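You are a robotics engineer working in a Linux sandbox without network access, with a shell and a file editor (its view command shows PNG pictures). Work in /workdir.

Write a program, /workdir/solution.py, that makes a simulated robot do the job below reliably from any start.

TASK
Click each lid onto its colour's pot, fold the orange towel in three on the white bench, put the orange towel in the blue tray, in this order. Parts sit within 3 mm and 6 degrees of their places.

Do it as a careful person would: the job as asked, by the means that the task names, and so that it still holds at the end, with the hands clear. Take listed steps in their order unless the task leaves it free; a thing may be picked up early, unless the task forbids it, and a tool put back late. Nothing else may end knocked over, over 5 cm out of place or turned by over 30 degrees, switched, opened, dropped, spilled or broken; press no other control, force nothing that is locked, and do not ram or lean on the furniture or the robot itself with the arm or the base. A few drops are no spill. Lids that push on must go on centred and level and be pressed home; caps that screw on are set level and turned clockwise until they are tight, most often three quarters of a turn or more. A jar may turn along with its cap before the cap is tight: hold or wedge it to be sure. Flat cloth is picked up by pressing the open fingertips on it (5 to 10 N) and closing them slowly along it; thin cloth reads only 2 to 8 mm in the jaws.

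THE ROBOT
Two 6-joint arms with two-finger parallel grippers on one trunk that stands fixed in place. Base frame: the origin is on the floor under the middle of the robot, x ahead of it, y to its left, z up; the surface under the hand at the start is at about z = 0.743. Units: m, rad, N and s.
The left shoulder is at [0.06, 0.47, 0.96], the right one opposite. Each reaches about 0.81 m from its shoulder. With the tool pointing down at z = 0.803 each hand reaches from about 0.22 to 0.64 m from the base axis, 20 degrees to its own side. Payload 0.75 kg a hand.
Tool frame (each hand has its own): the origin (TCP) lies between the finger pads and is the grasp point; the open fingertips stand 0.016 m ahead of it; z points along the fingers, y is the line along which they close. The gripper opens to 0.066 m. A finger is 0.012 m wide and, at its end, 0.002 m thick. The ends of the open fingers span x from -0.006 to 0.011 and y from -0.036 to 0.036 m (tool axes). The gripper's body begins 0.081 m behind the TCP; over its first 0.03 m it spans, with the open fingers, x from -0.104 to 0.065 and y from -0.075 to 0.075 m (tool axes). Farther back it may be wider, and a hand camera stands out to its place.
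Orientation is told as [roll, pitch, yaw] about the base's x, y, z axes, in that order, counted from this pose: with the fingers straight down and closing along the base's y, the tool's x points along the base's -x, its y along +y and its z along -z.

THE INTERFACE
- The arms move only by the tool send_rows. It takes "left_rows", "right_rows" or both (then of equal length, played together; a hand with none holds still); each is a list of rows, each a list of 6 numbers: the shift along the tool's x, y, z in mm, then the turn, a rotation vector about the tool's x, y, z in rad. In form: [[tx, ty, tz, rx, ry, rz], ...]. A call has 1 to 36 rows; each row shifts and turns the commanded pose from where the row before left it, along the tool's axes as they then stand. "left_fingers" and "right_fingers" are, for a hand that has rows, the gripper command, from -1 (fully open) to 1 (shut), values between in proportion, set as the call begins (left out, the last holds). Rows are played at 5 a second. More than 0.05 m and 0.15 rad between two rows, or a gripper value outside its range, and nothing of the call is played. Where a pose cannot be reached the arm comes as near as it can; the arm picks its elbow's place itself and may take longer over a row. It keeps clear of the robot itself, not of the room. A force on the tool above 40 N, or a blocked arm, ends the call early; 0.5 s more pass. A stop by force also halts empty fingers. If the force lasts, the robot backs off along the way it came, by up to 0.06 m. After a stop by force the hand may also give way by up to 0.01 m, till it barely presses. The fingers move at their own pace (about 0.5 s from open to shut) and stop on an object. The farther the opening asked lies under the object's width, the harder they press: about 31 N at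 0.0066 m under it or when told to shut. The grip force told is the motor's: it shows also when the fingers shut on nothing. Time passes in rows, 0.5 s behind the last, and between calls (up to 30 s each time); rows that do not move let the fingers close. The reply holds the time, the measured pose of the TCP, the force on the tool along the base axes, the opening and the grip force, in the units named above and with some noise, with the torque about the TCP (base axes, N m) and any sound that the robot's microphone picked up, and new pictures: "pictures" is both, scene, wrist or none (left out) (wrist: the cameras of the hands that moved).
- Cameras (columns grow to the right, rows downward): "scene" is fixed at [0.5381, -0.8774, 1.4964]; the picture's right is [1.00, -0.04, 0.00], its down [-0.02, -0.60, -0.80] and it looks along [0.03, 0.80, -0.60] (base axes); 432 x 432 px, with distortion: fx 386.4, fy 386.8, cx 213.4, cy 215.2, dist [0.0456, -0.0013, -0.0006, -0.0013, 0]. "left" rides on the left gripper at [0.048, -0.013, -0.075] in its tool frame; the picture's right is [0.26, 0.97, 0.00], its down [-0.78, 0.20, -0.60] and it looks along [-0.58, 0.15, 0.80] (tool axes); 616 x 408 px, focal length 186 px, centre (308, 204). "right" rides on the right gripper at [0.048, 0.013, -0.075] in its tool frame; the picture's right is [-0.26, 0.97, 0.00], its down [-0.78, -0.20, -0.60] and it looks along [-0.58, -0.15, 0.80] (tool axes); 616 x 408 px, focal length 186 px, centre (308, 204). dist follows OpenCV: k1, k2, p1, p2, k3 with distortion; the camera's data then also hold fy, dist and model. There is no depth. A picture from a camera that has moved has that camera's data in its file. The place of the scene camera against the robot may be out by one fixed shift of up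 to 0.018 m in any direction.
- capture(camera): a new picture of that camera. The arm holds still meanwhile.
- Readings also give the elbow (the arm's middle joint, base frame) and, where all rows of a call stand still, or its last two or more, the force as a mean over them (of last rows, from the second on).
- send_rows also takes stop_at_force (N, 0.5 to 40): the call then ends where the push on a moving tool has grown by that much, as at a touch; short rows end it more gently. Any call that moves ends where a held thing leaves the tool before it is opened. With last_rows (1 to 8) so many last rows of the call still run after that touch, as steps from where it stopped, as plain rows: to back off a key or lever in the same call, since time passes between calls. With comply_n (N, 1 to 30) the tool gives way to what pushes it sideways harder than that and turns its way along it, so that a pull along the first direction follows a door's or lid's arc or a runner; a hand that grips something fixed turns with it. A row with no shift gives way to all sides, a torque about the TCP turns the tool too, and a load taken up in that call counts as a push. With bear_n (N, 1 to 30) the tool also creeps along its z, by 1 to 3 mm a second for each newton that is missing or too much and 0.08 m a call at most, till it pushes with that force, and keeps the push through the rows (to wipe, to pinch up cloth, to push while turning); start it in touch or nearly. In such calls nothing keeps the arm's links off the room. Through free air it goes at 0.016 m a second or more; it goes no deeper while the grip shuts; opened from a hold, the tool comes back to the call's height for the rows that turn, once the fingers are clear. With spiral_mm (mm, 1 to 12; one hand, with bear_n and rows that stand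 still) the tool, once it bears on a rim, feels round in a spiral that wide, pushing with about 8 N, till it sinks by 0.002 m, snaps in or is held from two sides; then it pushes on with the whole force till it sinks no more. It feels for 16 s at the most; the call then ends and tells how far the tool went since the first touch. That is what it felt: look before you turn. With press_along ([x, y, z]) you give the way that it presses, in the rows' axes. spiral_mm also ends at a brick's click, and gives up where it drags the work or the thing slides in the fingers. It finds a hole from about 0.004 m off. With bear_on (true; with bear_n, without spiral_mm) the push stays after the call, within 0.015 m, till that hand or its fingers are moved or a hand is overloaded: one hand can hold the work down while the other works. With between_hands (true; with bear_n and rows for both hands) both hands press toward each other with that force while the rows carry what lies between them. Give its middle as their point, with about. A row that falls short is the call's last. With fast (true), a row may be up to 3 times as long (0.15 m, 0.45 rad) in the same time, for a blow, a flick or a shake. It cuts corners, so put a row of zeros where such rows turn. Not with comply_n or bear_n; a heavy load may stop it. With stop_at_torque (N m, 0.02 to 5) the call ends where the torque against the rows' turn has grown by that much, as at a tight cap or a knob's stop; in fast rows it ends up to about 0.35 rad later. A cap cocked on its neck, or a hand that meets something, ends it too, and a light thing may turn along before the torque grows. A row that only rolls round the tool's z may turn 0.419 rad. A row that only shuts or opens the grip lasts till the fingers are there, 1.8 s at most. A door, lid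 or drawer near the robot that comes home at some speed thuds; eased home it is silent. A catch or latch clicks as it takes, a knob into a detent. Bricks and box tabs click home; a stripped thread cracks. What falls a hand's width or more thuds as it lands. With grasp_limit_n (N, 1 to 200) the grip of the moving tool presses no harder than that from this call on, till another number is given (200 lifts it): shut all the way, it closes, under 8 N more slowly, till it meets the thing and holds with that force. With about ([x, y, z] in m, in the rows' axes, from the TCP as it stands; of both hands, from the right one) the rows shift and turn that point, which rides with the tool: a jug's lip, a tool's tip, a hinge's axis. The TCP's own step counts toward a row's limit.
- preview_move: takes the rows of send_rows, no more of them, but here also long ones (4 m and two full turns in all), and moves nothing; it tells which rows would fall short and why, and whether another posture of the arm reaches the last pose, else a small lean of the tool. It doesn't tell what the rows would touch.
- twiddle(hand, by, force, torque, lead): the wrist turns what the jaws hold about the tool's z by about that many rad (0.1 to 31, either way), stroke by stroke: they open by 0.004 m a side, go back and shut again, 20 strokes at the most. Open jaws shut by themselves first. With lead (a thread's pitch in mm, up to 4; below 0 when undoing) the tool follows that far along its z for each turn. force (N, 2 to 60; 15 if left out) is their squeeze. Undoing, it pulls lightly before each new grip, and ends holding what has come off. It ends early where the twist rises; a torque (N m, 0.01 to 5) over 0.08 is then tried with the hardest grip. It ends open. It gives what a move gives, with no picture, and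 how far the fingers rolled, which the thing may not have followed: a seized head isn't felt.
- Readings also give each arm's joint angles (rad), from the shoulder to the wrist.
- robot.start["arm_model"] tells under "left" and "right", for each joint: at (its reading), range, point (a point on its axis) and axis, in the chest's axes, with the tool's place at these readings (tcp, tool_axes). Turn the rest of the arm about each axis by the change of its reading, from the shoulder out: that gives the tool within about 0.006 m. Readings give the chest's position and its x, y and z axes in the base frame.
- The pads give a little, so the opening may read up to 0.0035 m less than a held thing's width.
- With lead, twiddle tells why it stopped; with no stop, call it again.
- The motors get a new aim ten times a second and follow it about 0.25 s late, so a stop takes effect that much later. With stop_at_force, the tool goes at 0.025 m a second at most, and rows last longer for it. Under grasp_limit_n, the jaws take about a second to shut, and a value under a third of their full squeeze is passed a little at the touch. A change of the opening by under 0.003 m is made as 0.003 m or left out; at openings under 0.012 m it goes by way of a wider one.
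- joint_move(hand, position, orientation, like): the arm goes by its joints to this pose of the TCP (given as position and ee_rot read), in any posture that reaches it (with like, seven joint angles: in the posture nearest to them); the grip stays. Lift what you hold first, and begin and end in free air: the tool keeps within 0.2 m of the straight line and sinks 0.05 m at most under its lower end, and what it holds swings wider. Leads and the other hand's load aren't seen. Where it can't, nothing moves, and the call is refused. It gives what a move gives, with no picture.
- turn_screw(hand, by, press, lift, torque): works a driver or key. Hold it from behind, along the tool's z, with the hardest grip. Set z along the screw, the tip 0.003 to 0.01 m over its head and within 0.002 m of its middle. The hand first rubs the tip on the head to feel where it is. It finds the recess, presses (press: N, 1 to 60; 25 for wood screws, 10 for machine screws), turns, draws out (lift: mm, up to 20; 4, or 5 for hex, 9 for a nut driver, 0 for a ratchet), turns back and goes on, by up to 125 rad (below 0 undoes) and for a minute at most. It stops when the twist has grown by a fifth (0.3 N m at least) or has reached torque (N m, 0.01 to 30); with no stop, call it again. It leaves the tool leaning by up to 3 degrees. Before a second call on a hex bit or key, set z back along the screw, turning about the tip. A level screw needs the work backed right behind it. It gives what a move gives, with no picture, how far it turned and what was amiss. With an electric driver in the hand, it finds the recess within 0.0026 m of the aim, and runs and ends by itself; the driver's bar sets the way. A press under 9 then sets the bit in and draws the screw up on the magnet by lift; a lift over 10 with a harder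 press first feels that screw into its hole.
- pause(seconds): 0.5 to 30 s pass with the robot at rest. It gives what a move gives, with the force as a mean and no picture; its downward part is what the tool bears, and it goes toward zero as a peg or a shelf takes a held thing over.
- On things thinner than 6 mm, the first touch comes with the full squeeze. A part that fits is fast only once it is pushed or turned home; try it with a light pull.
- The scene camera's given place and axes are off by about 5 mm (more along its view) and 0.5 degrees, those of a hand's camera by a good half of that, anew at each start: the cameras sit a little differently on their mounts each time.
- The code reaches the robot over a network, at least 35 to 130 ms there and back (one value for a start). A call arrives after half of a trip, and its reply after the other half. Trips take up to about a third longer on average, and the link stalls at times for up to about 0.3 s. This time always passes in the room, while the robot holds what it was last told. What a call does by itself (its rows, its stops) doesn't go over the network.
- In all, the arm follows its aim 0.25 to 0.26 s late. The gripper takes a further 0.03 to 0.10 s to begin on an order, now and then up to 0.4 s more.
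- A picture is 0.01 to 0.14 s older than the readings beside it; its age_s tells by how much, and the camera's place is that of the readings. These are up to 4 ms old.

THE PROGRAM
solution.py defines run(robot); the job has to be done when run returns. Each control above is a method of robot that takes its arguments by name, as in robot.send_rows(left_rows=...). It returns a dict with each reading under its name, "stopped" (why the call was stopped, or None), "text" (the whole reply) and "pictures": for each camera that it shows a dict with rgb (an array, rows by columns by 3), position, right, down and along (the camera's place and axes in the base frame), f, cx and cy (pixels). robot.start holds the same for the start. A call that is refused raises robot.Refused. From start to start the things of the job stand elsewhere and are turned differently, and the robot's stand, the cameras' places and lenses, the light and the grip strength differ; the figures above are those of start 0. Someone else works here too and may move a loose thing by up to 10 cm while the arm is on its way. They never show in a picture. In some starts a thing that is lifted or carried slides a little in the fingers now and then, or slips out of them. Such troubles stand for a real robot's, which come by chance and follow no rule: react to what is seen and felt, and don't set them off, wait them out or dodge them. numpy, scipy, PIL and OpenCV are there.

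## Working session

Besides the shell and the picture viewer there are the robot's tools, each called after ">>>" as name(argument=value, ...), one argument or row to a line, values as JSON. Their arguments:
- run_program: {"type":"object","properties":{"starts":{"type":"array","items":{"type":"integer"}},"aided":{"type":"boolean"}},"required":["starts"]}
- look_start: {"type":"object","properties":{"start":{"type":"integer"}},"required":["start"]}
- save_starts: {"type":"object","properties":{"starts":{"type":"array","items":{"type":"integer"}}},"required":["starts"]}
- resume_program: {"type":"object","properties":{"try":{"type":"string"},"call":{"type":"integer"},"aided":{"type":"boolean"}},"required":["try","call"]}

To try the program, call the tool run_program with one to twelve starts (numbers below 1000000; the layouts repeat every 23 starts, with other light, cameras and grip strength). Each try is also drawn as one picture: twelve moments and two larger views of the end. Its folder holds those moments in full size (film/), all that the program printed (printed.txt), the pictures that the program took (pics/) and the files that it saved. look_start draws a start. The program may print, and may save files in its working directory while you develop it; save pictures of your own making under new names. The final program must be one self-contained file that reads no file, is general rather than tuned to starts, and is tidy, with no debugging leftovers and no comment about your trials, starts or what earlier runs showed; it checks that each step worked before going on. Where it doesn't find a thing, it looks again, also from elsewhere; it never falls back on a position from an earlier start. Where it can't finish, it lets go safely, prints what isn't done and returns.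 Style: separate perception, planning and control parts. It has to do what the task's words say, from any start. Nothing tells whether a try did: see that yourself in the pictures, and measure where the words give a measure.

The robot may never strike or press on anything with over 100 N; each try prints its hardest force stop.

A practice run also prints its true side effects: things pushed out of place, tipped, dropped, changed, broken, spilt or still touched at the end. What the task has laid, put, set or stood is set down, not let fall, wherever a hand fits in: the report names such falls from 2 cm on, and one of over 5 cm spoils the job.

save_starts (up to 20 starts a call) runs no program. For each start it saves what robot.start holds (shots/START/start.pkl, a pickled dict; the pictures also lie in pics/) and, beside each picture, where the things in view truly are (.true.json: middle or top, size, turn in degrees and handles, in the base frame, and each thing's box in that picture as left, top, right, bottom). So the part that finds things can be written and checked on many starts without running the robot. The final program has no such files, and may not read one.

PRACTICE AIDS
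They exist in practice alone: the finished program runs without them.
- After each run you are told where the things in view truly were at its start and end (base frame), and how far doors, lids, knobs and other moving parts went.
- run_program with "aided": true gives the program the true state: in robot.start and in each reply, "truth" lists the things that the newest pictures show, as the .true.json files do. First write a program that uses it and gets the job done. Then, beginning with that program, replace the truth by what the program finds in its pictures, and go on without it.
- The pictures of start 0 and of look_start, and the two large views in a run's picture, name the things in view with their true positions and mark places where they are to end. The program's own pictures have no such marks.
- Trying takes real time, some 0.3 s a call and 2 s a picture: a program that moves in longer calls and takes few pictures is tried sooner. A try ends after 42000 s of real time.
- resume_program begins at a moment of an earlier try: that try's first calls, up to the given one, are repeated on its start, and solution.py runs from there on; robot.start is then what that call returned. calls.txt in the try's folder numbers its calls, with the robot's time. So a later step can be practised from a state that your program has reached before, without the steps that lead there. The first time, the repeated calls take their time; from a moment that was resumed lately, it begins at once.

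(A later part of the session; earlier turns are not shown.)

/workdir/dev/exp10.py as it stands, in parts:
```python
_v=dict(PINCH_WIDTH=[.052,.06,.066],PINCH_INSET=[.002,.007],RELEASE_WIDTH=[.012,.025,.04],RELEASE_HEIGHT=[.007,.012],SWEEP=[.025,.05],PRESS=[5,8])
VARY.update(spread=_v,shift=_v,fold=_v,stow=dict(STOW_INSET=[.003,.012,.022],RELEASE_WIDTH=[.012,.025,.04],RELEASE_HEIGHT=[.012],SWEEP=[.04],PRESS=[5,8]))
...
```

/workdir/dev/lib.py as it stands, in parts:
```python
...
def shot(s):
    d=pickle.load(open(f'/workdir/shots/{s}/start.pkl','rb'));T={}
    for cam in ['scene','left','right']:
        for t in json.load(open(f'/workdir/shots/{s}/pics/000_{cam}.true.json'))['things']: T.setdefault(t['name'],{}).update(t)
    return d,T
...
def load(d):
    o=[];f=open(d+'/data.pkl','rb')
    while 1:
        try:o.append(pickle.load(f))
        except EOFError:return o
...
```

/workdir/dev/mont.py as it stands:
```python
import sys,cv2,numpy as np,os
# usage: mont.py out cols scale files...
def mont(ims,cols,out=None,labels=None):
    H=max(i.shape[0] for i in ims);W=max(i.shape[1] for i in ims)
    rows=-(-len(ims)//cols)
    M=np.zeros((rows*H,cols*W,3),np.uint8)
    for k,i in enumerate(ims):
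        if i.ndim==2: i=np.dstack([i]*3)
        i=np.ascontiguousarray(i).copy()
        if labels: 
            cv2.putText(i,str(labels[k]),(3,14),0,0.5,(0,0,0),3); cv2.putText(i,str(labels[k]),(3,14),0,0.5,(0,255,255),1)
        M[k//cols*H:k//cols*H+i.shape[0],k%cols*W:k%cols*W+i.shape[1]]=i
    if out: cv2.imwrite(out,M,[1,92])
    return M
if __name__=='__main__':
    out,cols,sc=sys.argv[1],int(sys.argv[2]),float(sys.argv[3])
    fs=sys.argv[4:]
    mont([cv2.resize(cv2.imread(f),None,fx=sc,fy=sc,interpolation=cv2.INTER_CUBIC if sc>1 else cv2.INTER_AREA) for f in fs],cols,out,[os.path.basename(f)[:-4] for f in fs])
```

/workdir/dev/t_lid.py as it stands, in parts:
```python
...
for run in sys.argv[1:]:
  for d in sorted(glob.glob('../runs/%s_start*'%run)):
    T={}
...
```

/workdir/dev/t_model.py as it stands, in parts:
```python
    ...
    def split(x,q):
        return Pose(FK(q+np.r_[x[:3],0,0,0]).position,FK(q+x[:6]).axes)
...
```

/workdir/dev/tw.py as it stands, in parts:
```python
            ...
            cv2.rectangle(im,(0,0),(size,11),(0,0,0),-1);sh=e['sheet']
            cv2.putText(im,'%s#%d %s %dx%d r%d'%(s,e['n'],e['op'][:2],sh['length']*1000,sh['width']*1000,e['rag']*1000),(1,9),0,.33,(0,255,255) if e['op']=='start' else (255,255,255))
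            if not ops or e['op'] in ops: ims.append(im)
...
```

View /workdir/view/a.jpg

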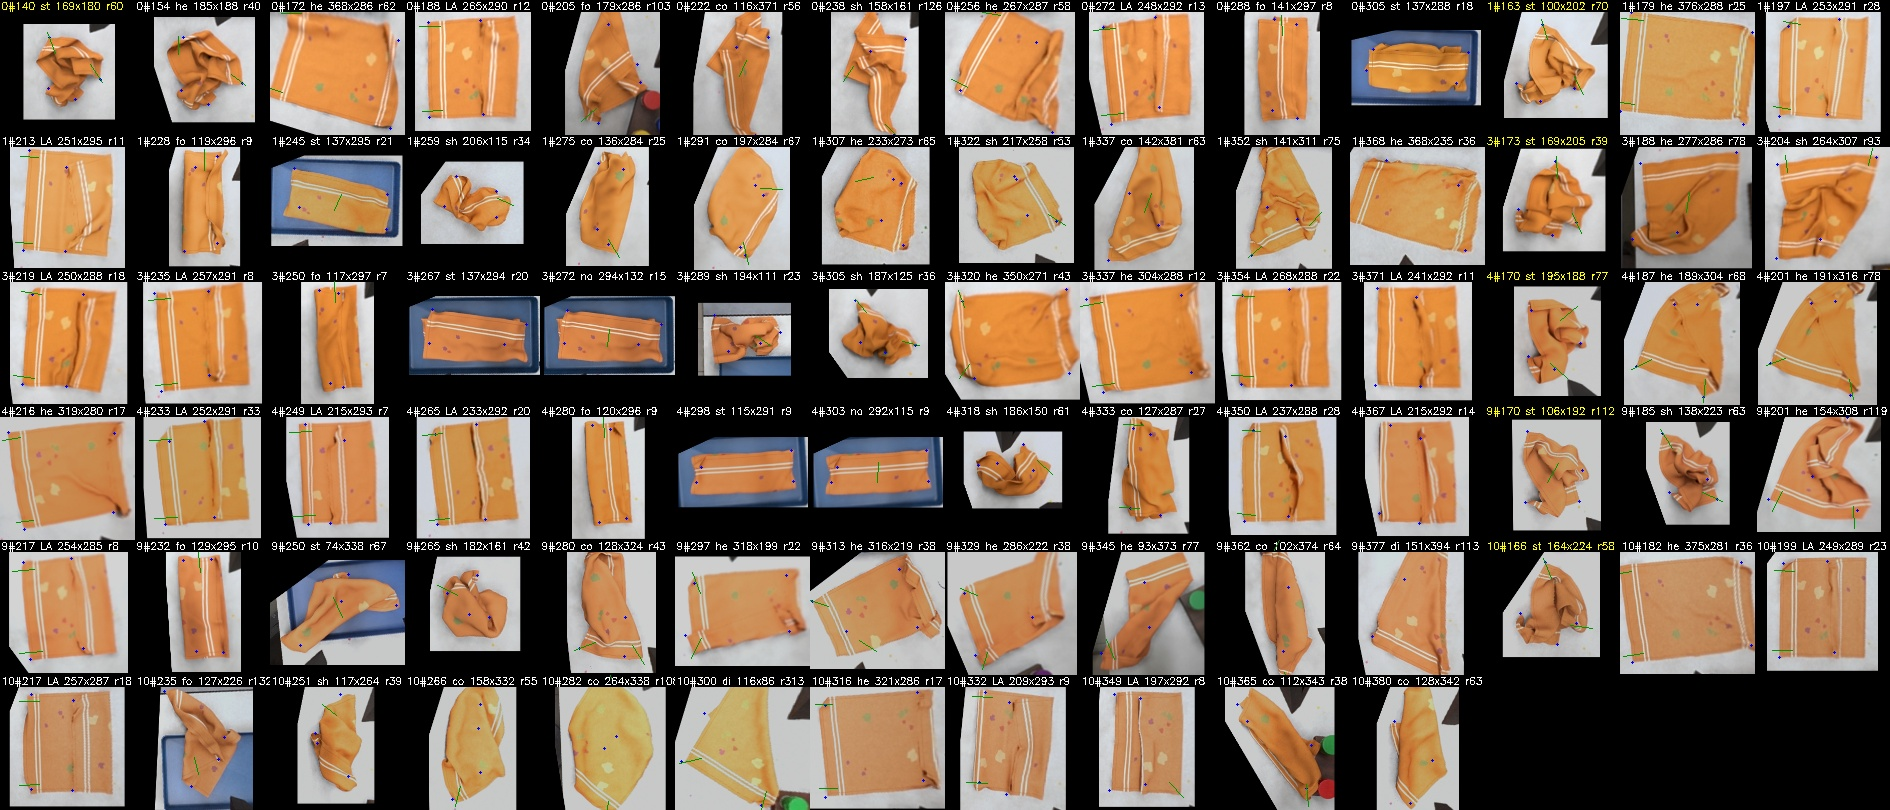

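```bash
cd /workdir/dev && cat > tab.py <<'E'
"tab.py run ops: parameters and outcome of towel moves"
from lib import *
rows=[]
for d in sorted(sum([glob.glob('../runs/%s_start*'%r) for r in sys.argv[1].split(',')],[])):
    for e in load(d):
        if e['kind']=='towel' and e['op'] in sys.argv[2:]:
            p=e['par'];sh=e['sheet']
            rows.append((e['op'],p.get('RELEASE_WIDTH',0),'%s#%d %s '%(d.split('start')[1],e['n'],e['op'][:2])+' '.join('%s%d'%(''.join(w[0] for w in k.split('_')).lower(),v*(1000 if abs(v)<1 else 1)) for k,v in p.items() if k.isupper())+' h%s t%s o%s z%s'%(p.get('held'),p.get('tilt'),np.round(p.get('op',[]),1).tolist(),p.get('z'))+' > %dx%d r%d top%d'%(sh['length']*1000,sh['width']*1000,e['rag']*1000,(e['T']['top_z']-e['z'])*1000 if e['T'] else 0)))
for r in sorted(rows): print(r[2].replace(', ',','))
E
python tab.py 019 LAY fold stow
```

```text
1#197 LA pw66 pi7 rw12 rh7 s50 p5 h[2.2,2.2] t[0,0] o[2.2,2.2] z[10,7] > 253x291 r28 top27
1#213 LA pw52 pi7 rw12 rh7 s50 p8 h[1.5,2.9] t[0,0] o[1.5,2.9] z[9,7] > 251x295 r11 top22
10#332 LA pw52 pi2 rw12 rh7 s50 p8 h[1.7,1.7] t[0,0] o[1.7,1.7] z[8,4] > 209x293 r9 top19
15#283 LA pw52 pi7 rw12 rh12 s25 p8 h[2.0,2.0] t[0,0] o[1.6,2.0] z[17,13] > 232x292 r6 top19
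20#213 LA pw52 pi7 rw12 rh7 s25 p5 h[2.3,2.7] t[0,0] o[2.3,3.0] z[7,7] > 252x294 r25 top20
4#249 LA pw66 pi2 rw12 rh12 s50 p8 h[2.5,3.5] t[0,0] o[2.5,3.5] z[15,13] > 215x293 r7 top19
10#217 LA pw60 pi7 rw25 rh12 s25 p5 h[2.0,2.0] t[0,0] o[2.0,1.7] z[11,15] > 257x287 r18 top18
10#349 LA pw60 pi7 rw25 rh7 s50 p5 h[3.0,2.6] t[0,0] o[3.0,2.6] z[7,5] > 197x292 r8 top18
15#249 LA pw52 pi2 rw25 rh12 s50 p5 h0 t[0,0] o[2.0,0.0] z[24,24] > 373x289 r14 top11
15#267 LA pw66 pi7 rw25 rh7 s50 p5 h[2.0,2.7] t[0,0] o[2.0,2.7] z[10,9] > 266x294 r20 top20
15#427 LA pw66 pi7 rw25 rh7 s50 p8 h[10.1,2.7] t[0,0] o[2.7,2.7] z[13,10] > 234x289 r15 top25
20#228 LA pw52 pi2 rw25 rh12 s50 p8 h0 t[0,0] o[1.9,0.0] z[25,26] > 254x293 r31 top22
20#246 LA pw66 pi2 rw25 rh12 s25 p5 h[1.9,2.3] t[0,0] o[1.9,2.3] z[13,11] > 240x290 r7 top16
20#364 LA pw52 pi2 rw25 rh7 s25 p5 h[1.5,4.9] t[0,0] o[1.5,2.3] z[7,9] > 267x291 r15 top17
3#219 LA pw52 pi2 rw25 rh7 s50 p8 h[1.8,2.3] t[36,24] o[1.8,2.3] z[11,8] > 250x288 r18 top27
3#235 LA pw60 pi2 rw25 rh12 s25 p8 h[2.3,2.1] t[0,0] o[2.1,2.1] z[9,18] > 257x291 r8 top27
3#371 LA pw66 pi7 rw25 rh7 s50 p5 h[2.3,2.3] t[0,0] o[2.3,2.3] z[8,7] > 241x292 r11 top22
4#233 LA pw52 pi7 rw25 rh12 s25 p5 h[2.7,2.2] t[0,0] o[2.7,2.2] z[11,12] > 252x291 r33 top18
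0#188 LA pw60 pi7 rw40 rh12 s50 p8 h[2.0,2.3] t[12,0] o[1.7,2.3] z[12,12] > 265x290 r12 top23
0#272 LA pw52 pi7 rw40 rh7 s25 p8 h[2.0,2.3] t[12,0] o[2.0,2.3] z[8,6] > 248x292 r13 top24
10#199 LA pw60 pi2 rw40 rh12 s25 p5 h[2.6,2.3] t[0,0] o[2.3,2.3] z[13,14] > 249x289 r23 top20
18#217 LA pw66 pi7 rw40 rh12 s50 p8 h[2.6,8.0] t[0,0] o[2.6,3.2] z[10,12] > 198x292 r14 top21
18#296 LA pw66 pi7 rw40 rh12 s25 p8 h[2.9,2.2] t[24,0] o[2.9,1.9] z[12,14] > 266x290 r23 top27
18#312 LA pw52 pi2 rw40 rh12 s50 p5 h[1.9,1.6] t[24,0] o[1.9,1.6] z[12,7] > 266x291 r10 top18
3#354 LA pw66 pi2 rw40 rh12 s25 p5 h[2.3,2.3] t[0,0] o[2.3,2.3] z[18,10] > 268x288 r22 top24
4#265 LA pw66 pi2 rw40 rh12 s50 p8 h[3.0,12.0] t[0,0] o[3.0,3.0] z[12,13] > 233x292 r20 top19
4#350 LA pw60 pi7 rw40 rh12 s50 p5 h[2.2,9.2] t[0,0] o[2.2,9.5] z[12,16] > 237x288 r28 top35
4#367 LA pw52 pi7 rw40 rh7 s25 p5 h[1.8,2.2] t[0,0] o[1.8,2.2] z[6,5] > 215x292 r14 top32
9#217 LA pw66 pi2 rw40 rh7 s50 p5 h[2.5,2.2] t[30,36] o[2.9,2.2] z[8,8] > 254x285 r8 top18
0#205 fo pw60 pi7 rw12 rh12 s50 p5 h[1.7,2.3] t[24,0] o[1.7,2.3] z[17,16] > 179x286 r103 top41
10#235 fo pw60 pi7 rw12 rh12 s25 p5 h[2.3,2.6] t[0,0] o[2.3,2.6] z[18,17] > 127x226 r132 top66
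9#232 fo pw66 pi2 rw12 rh12 s25 p8 h[2.2,2.2] t[0,0] o[2.2,2.2] z[16,16] > 129x295 r10 top24
0#288 fo pw66 pi7 rw25 rh12 s50 p8 h[1.7,2.6] t[24,0] o[1.7,2.6] z[18,15] > 141x297 r8 top23
15#299 fo pw52 pi7 rw25 rh12 s50 p5 h[2.7,2.7] t[0,0] o[2.7,2.7] z[16,18] > 102x296 r13 top31
20#263 fo pw66 pi2 rw25 rh7 s25 p5 h[2.7,12.2] t[0,0] o[2.7,12.2] z[15,10] > 110x300 r28 top26
4#280 fo pw60 pi2 rw25 rh12 s25 p8 h[2.2,5.0] t[0,0] o[2.2,5.0] z[17,11] > 120x296 r9 top22
1#228 fo pw52 pi2 rw40 rh12 s50 p8 h[2.0,1.8] t[0,0] o[2.0,1.8] z[18,15] > 119x296 r9 top36
18#327 fo pw66 pi7 rw40 rh7 s25 p8 h[2.2,1.9] t[0,0] o[2.2,1.9] z[7,6] > 133x295 r18 top17
20#380 fo pw52 pi7 rw40 rh12 s25 p8 h[2.7,1.9] t[0,0] o[2.7,1.9] z[12,15] > 126x301 r10 top26
3#250 fo pw66 pi7 rw40 rh7 s25 p8 h[2.3,2.3] t[0,0] o[2.3,2.3] z[13,11] > 117x297 r7 top26
1#245 st si22 rw12 rh12 s40 p5 h[3.3] t[12] o[3.3] z[21] > 137x295 r21 top36
18#365 st si3 rw12 rh12 s40 p5 h[4.8] t[0] o[4.5] z[20] > 93x213 r29 top57
0#305 st si22 rw40 rh12 s40 p8 h[2.6] t[18] o[2.6] z[19] > 137x288 r18 top36
18#344 st si22 rw40 rh12 s40 p8 h[9.6] t[0] o[3.8] z[19] > 127x282 r19 top44
20#398 st si12 rw40 rh12 s40 p5 h[2.7] t[0] o[2.7] z[18] > 115x290 r19 top49
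3#267 st si12 rw40 rh12 s40 p8 h[2.6] t[0] o[2.6] z[19] > 137x294 r20 top35
4#298 st si12 rw40 rh12 s40 p5 h[6.5] t[0] o[3.5] z[20] > 115x291 r9 top32
9#250 st si12 rw40 rh12 s40 p8 h[10.1] t[0] o[2.5] z[20] > 74x338 r67 top63
```

```bash
cd /workdir/dev && python tw.py 019 190 10 LAY
```

```text
(no output)
```

View /workdir/view/a.jpg

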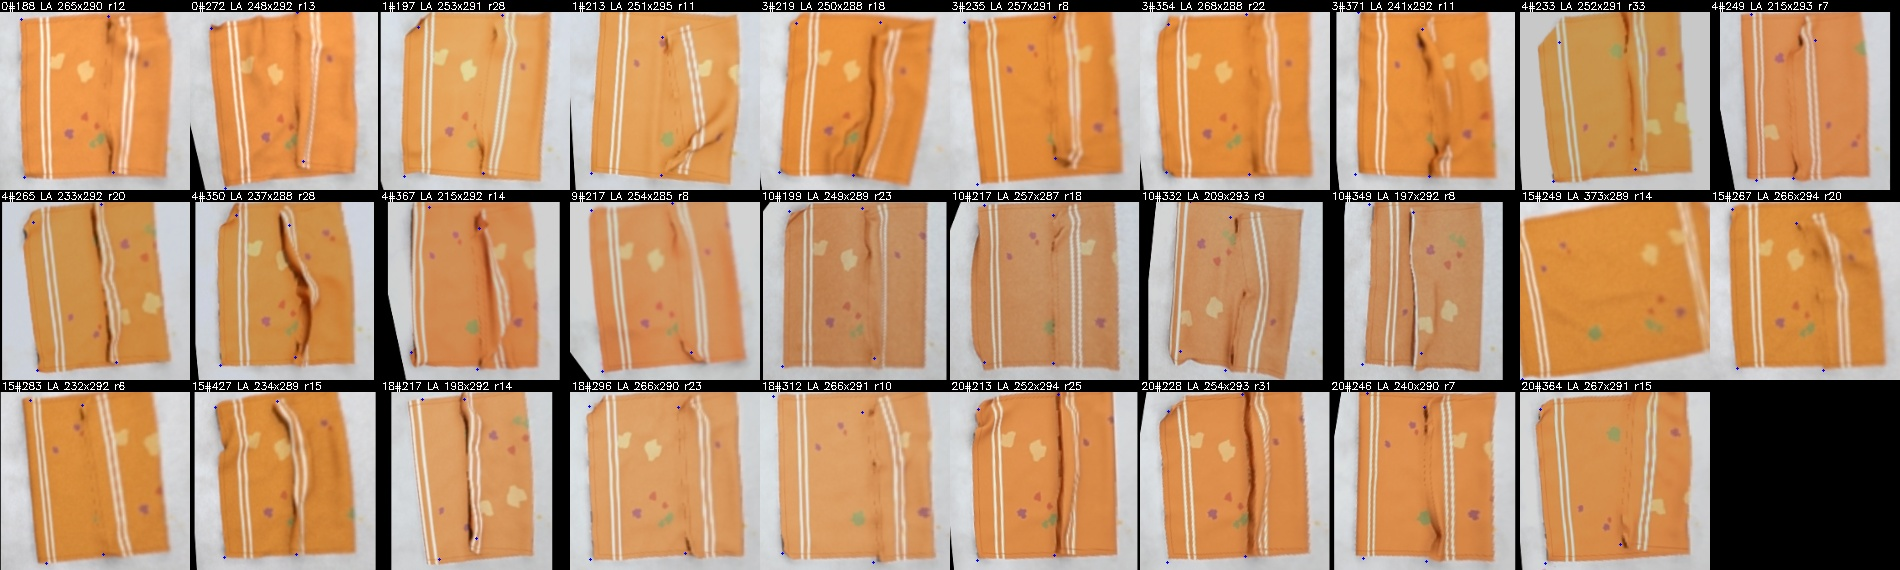

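```bash
cd /workdir/dev && python tw.py 019 210 9 fold stow
```

```text
(no output)
```

View /workdir/view/a.jpg

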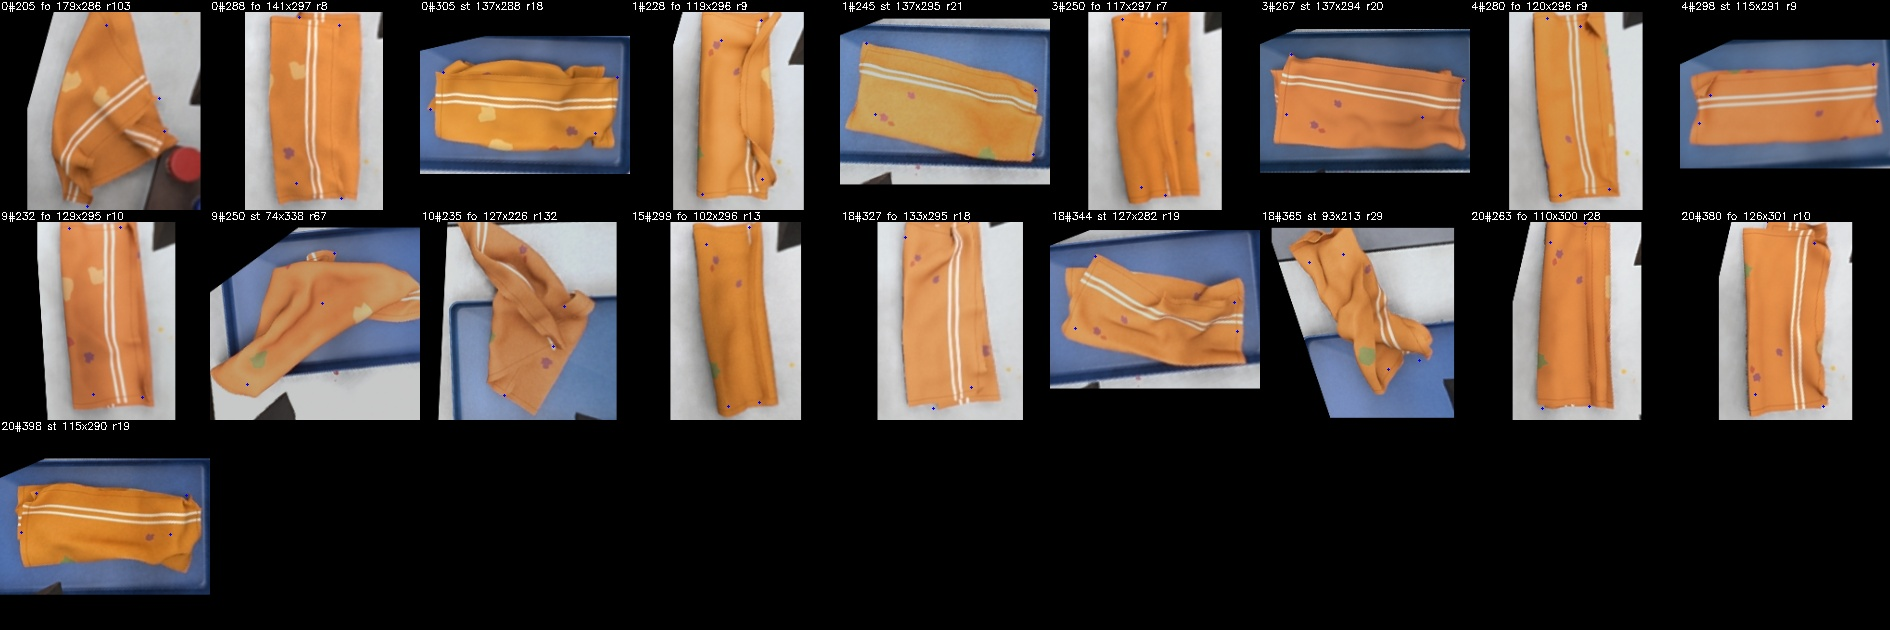

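```bash
cd /workdir/dev && python tw.py 019 135 14 12 15 20 22
```

```text
(no output)
```

View /workdir/view/a.jpg

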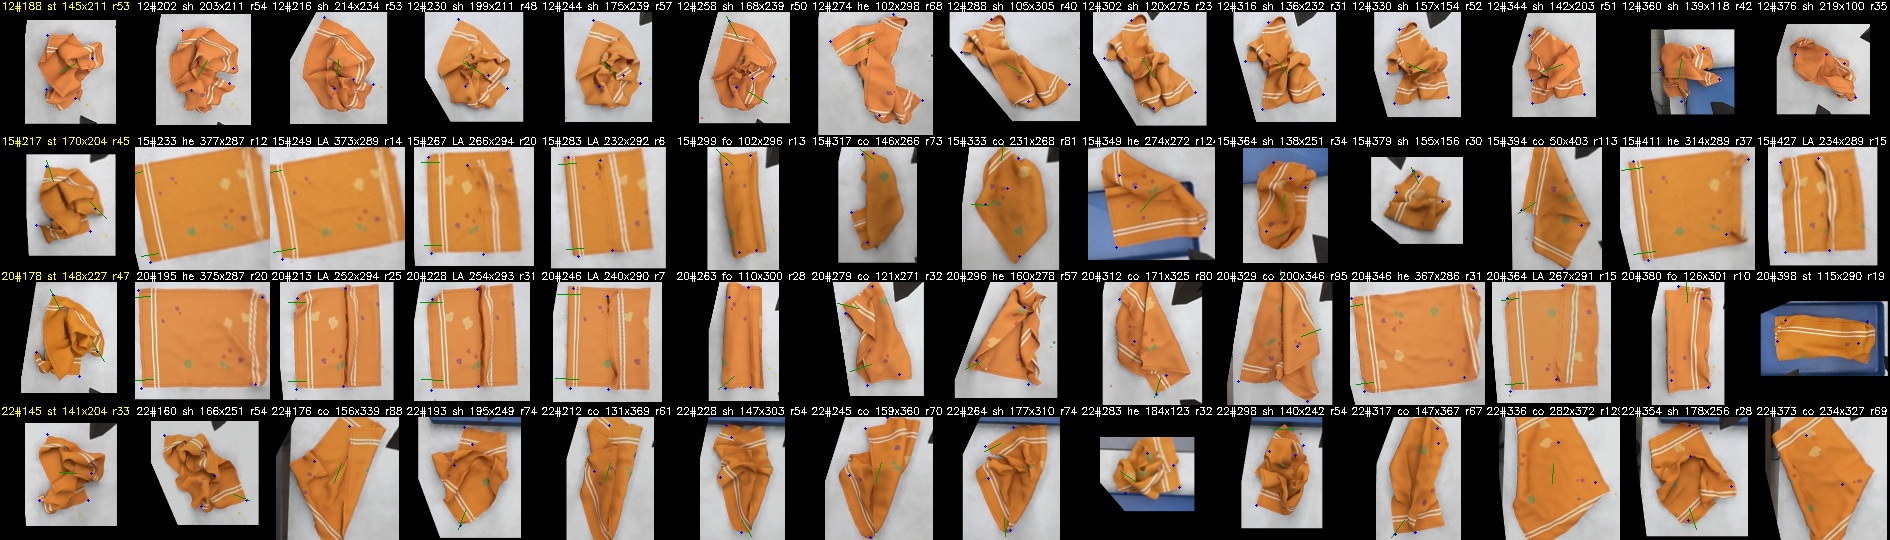

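```bash
cd /workdir && grep -h "PLAN" runs/019_start12/log.txt | cut -c1-90 | head -14; grep -h "PLAN" runs/019_start22/log.txt | cut -c1-90 | head -12; cd dev; python - <<'E'
from lib import *
for s in range(23):
    d,T=shot(s);b=T.get('white bench',{});t=T['blue tray'];k=T.get('paint pot block',{});w=T['orange towel']
    print(s,'edge',b and round(b['top'][0]-.35,3),b.get('top',[0,0])[1],b.get('yaw'),'tray',t['centre'][:2],'block',k.get('centre',[])[:2],'towel',w['centre'][:2])
E
```

```text
#189 237s PLAN cone 3 inf [[0.574, 0.029]] 0.0
#203 273s PLAN hem 2 inf [[0.515, -0.176], [0.655, -0.074]] 0.22
#203 273s PLAN cone 3 inf [[0.654, -0.129]] 0.0
#217 308s PLAN hem 1 inf [[0.487, -0.159], [0.611, 0.032]] 0.25
#217 308s PLAN cone 3 inf [[0.487, -0.159]] 0.0
#231 341s PLAN hem 1 inf [[0.494, -0.129], [0.614, 0.061]] 0.25
#231 341s PLAN cone 3 inf [[0.494, -0.129]] 0.0
#245 375s PLAN hem 1 inf [[0.498, -0.125], [0.61, 0.048]] 0.224
#245 375s PLAN cone 3 inf [[0.579, 0.099]] 0.0
#259 413s PLAN hem 1 1.02 [[0.491, -0.128], [0.568, 0.084]] 0.25
#275 450s PLAN hem 2 inf [[0.509, -0.083], [0.701, -0.144]] 0.208
#289 486s PLAN cone 3 inf [[0.738, 0.088]] 0.0
#303 520s PLAN cone 3 inf [[0.646, 0.067]] 0.0
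#317 554s PLAN cone 3 inf [[0.632, 0.073]] 0.0
#146 197s PLAN hem 1 inf [[0.445, 0.203], [0.58, 0.308]] 0.224
#161 226s PLAN hem 1 inf [[0.323, 0.204], [0.495, 0.278]] 0.196
#161 226s PLAN cone 3 0.05 [[0.538, 0.374]] 0.0
#177 261s PLAN hem 1 inf [[0.344, 0.578], [0.255, 0.44]] 0.172
#194 293s PLAN hem 1 inf [[0.346, 0.377], [0.27, 0.192]] 0.196
#194 293s PLAN cone 3 0.03 [[0.346, 0.377]] 0.0
#213 329s PLAN hem 1 inf [[0.335, 0.594], [0.283, 0.362]] 0.25
#229 356s PLAN hem 1 inf [[0.39, 0.403], [0.318, 0.256]] 0.168
#229 356s PLAN cone 3 0.02 [[0.39, 0.403]] 0.0
#246 394s PLAN hem 2 inf [[0.329, 0.581], [0.281, 0.357]] 0.25
#265 427s PLAN hem 2 1.74 [[0.368, 0.404], [0.33, 0.167]] 0.25
#284 466s PLAN cone 3 inf [[0.371, -0.195]] 0.0
0 edge 0.224 0.157 -89.0 tray [0.46, -0.215] block [0.593, 0.523] towel [0.41, 0.078]
1 edge 0.252 0.08 -88.0 tray [0.494, -0.294] block [0.583, 0.497] towel [0.507, 0.033]
2 edge 0.222 0.022 -94.0 tray [0.426, -0.339] block [0.54, 0.273] towel [0.487, -0.022]
3 edge 0.223 0.055 -91.0 tray [0.449, -0.314] block [0.644, 0.385] towel [0.475, 0.085]
4 edge 0.245 0.03 -94.0 tray [0.451, -0.331] block [0.74, 0.383] towel [0.525, -0.005]
5 edge 0.22 0.001 -97.0 tray [0.407, -0.352] block [0.616, 0.425] towel [0.412, -0.048]
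6 edge 0.249 0.019 -96.0 tray [0.442, -0.337] block [0.614, 0.322] towel [0.458, -0.009]
7 edge {} 0 None tray [0.441, -0.34] block [0.717, 0.225] towel [0.559, -0.036]
8 edge 0.228 0.048 -92.0 tray [0.447, -0.318] block [0.637, 0.267] towel [0.523, 0.07]
9 edge 0.223 -0.026 -96.0 tray [0.415, -0.381] block [0.591, 0.356] towel [0.491, -0.066]
10 edge 0.221 0.039 -92.0 tray [0.435, -0.326] block [0.61, 0.273] towel [0.462, -0.019]
11 edge 0.224 -0.013 -97.0 tray [0.412, -0.367] block [0.645, 0.419] towel [0.503, -0.055]
12 edge 0.313 -0.021 -95.0 tray [0.513, -0.38] block [0.594, 0.399] towel [0.593, -0.079]
13 edge {} 0 None tray [0.436, -0.249] block [0.612, 0.447] towel [0.555, 0.093]
14 edge 0.215 0.056 -90.0 tray [0.442, -0.313] block [0.617, 0.424] towel [0.448, 0.033]
15 edge 0.242 0.067 -96.0 tray [0.437, -0.29] block [0.657, 0.445] towel [0.471, 0.035]
16 edge 0.234 0.079 -92.0 tray [0.453, -0.287] block [0.665, 0.34] towel [0.433, 0.044]
17 edge 0.232 0.085 -95.0 tray [0.431, -0.273] block [0.634, 0.457] towel [0.468, 0.051]
18 edge {} 0 None tray [0.46, -0.304] block [0.67, 0.473] towel [0.569, 0.026]
19 edge 0.253 0.093 -95.0 tray [0.451, -0.265] block [0.711, 0.432] towel [0.536, 0.088]
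20 edge 0.218 0.061 -91.0 tray [0.444, -0.307] block [0.645, 0.388] towel [0.409, 0.006]
21 edge 0.231 0.003 -93.0 tray [0.442, -0.36] block [0.472, 0.354] towel [0.484, 0.031]
22 edge 0.197 0.371 -88.0 tray [0.44, -0.002] block [0.526, 0.763] towel [0.497, 0.308]
```

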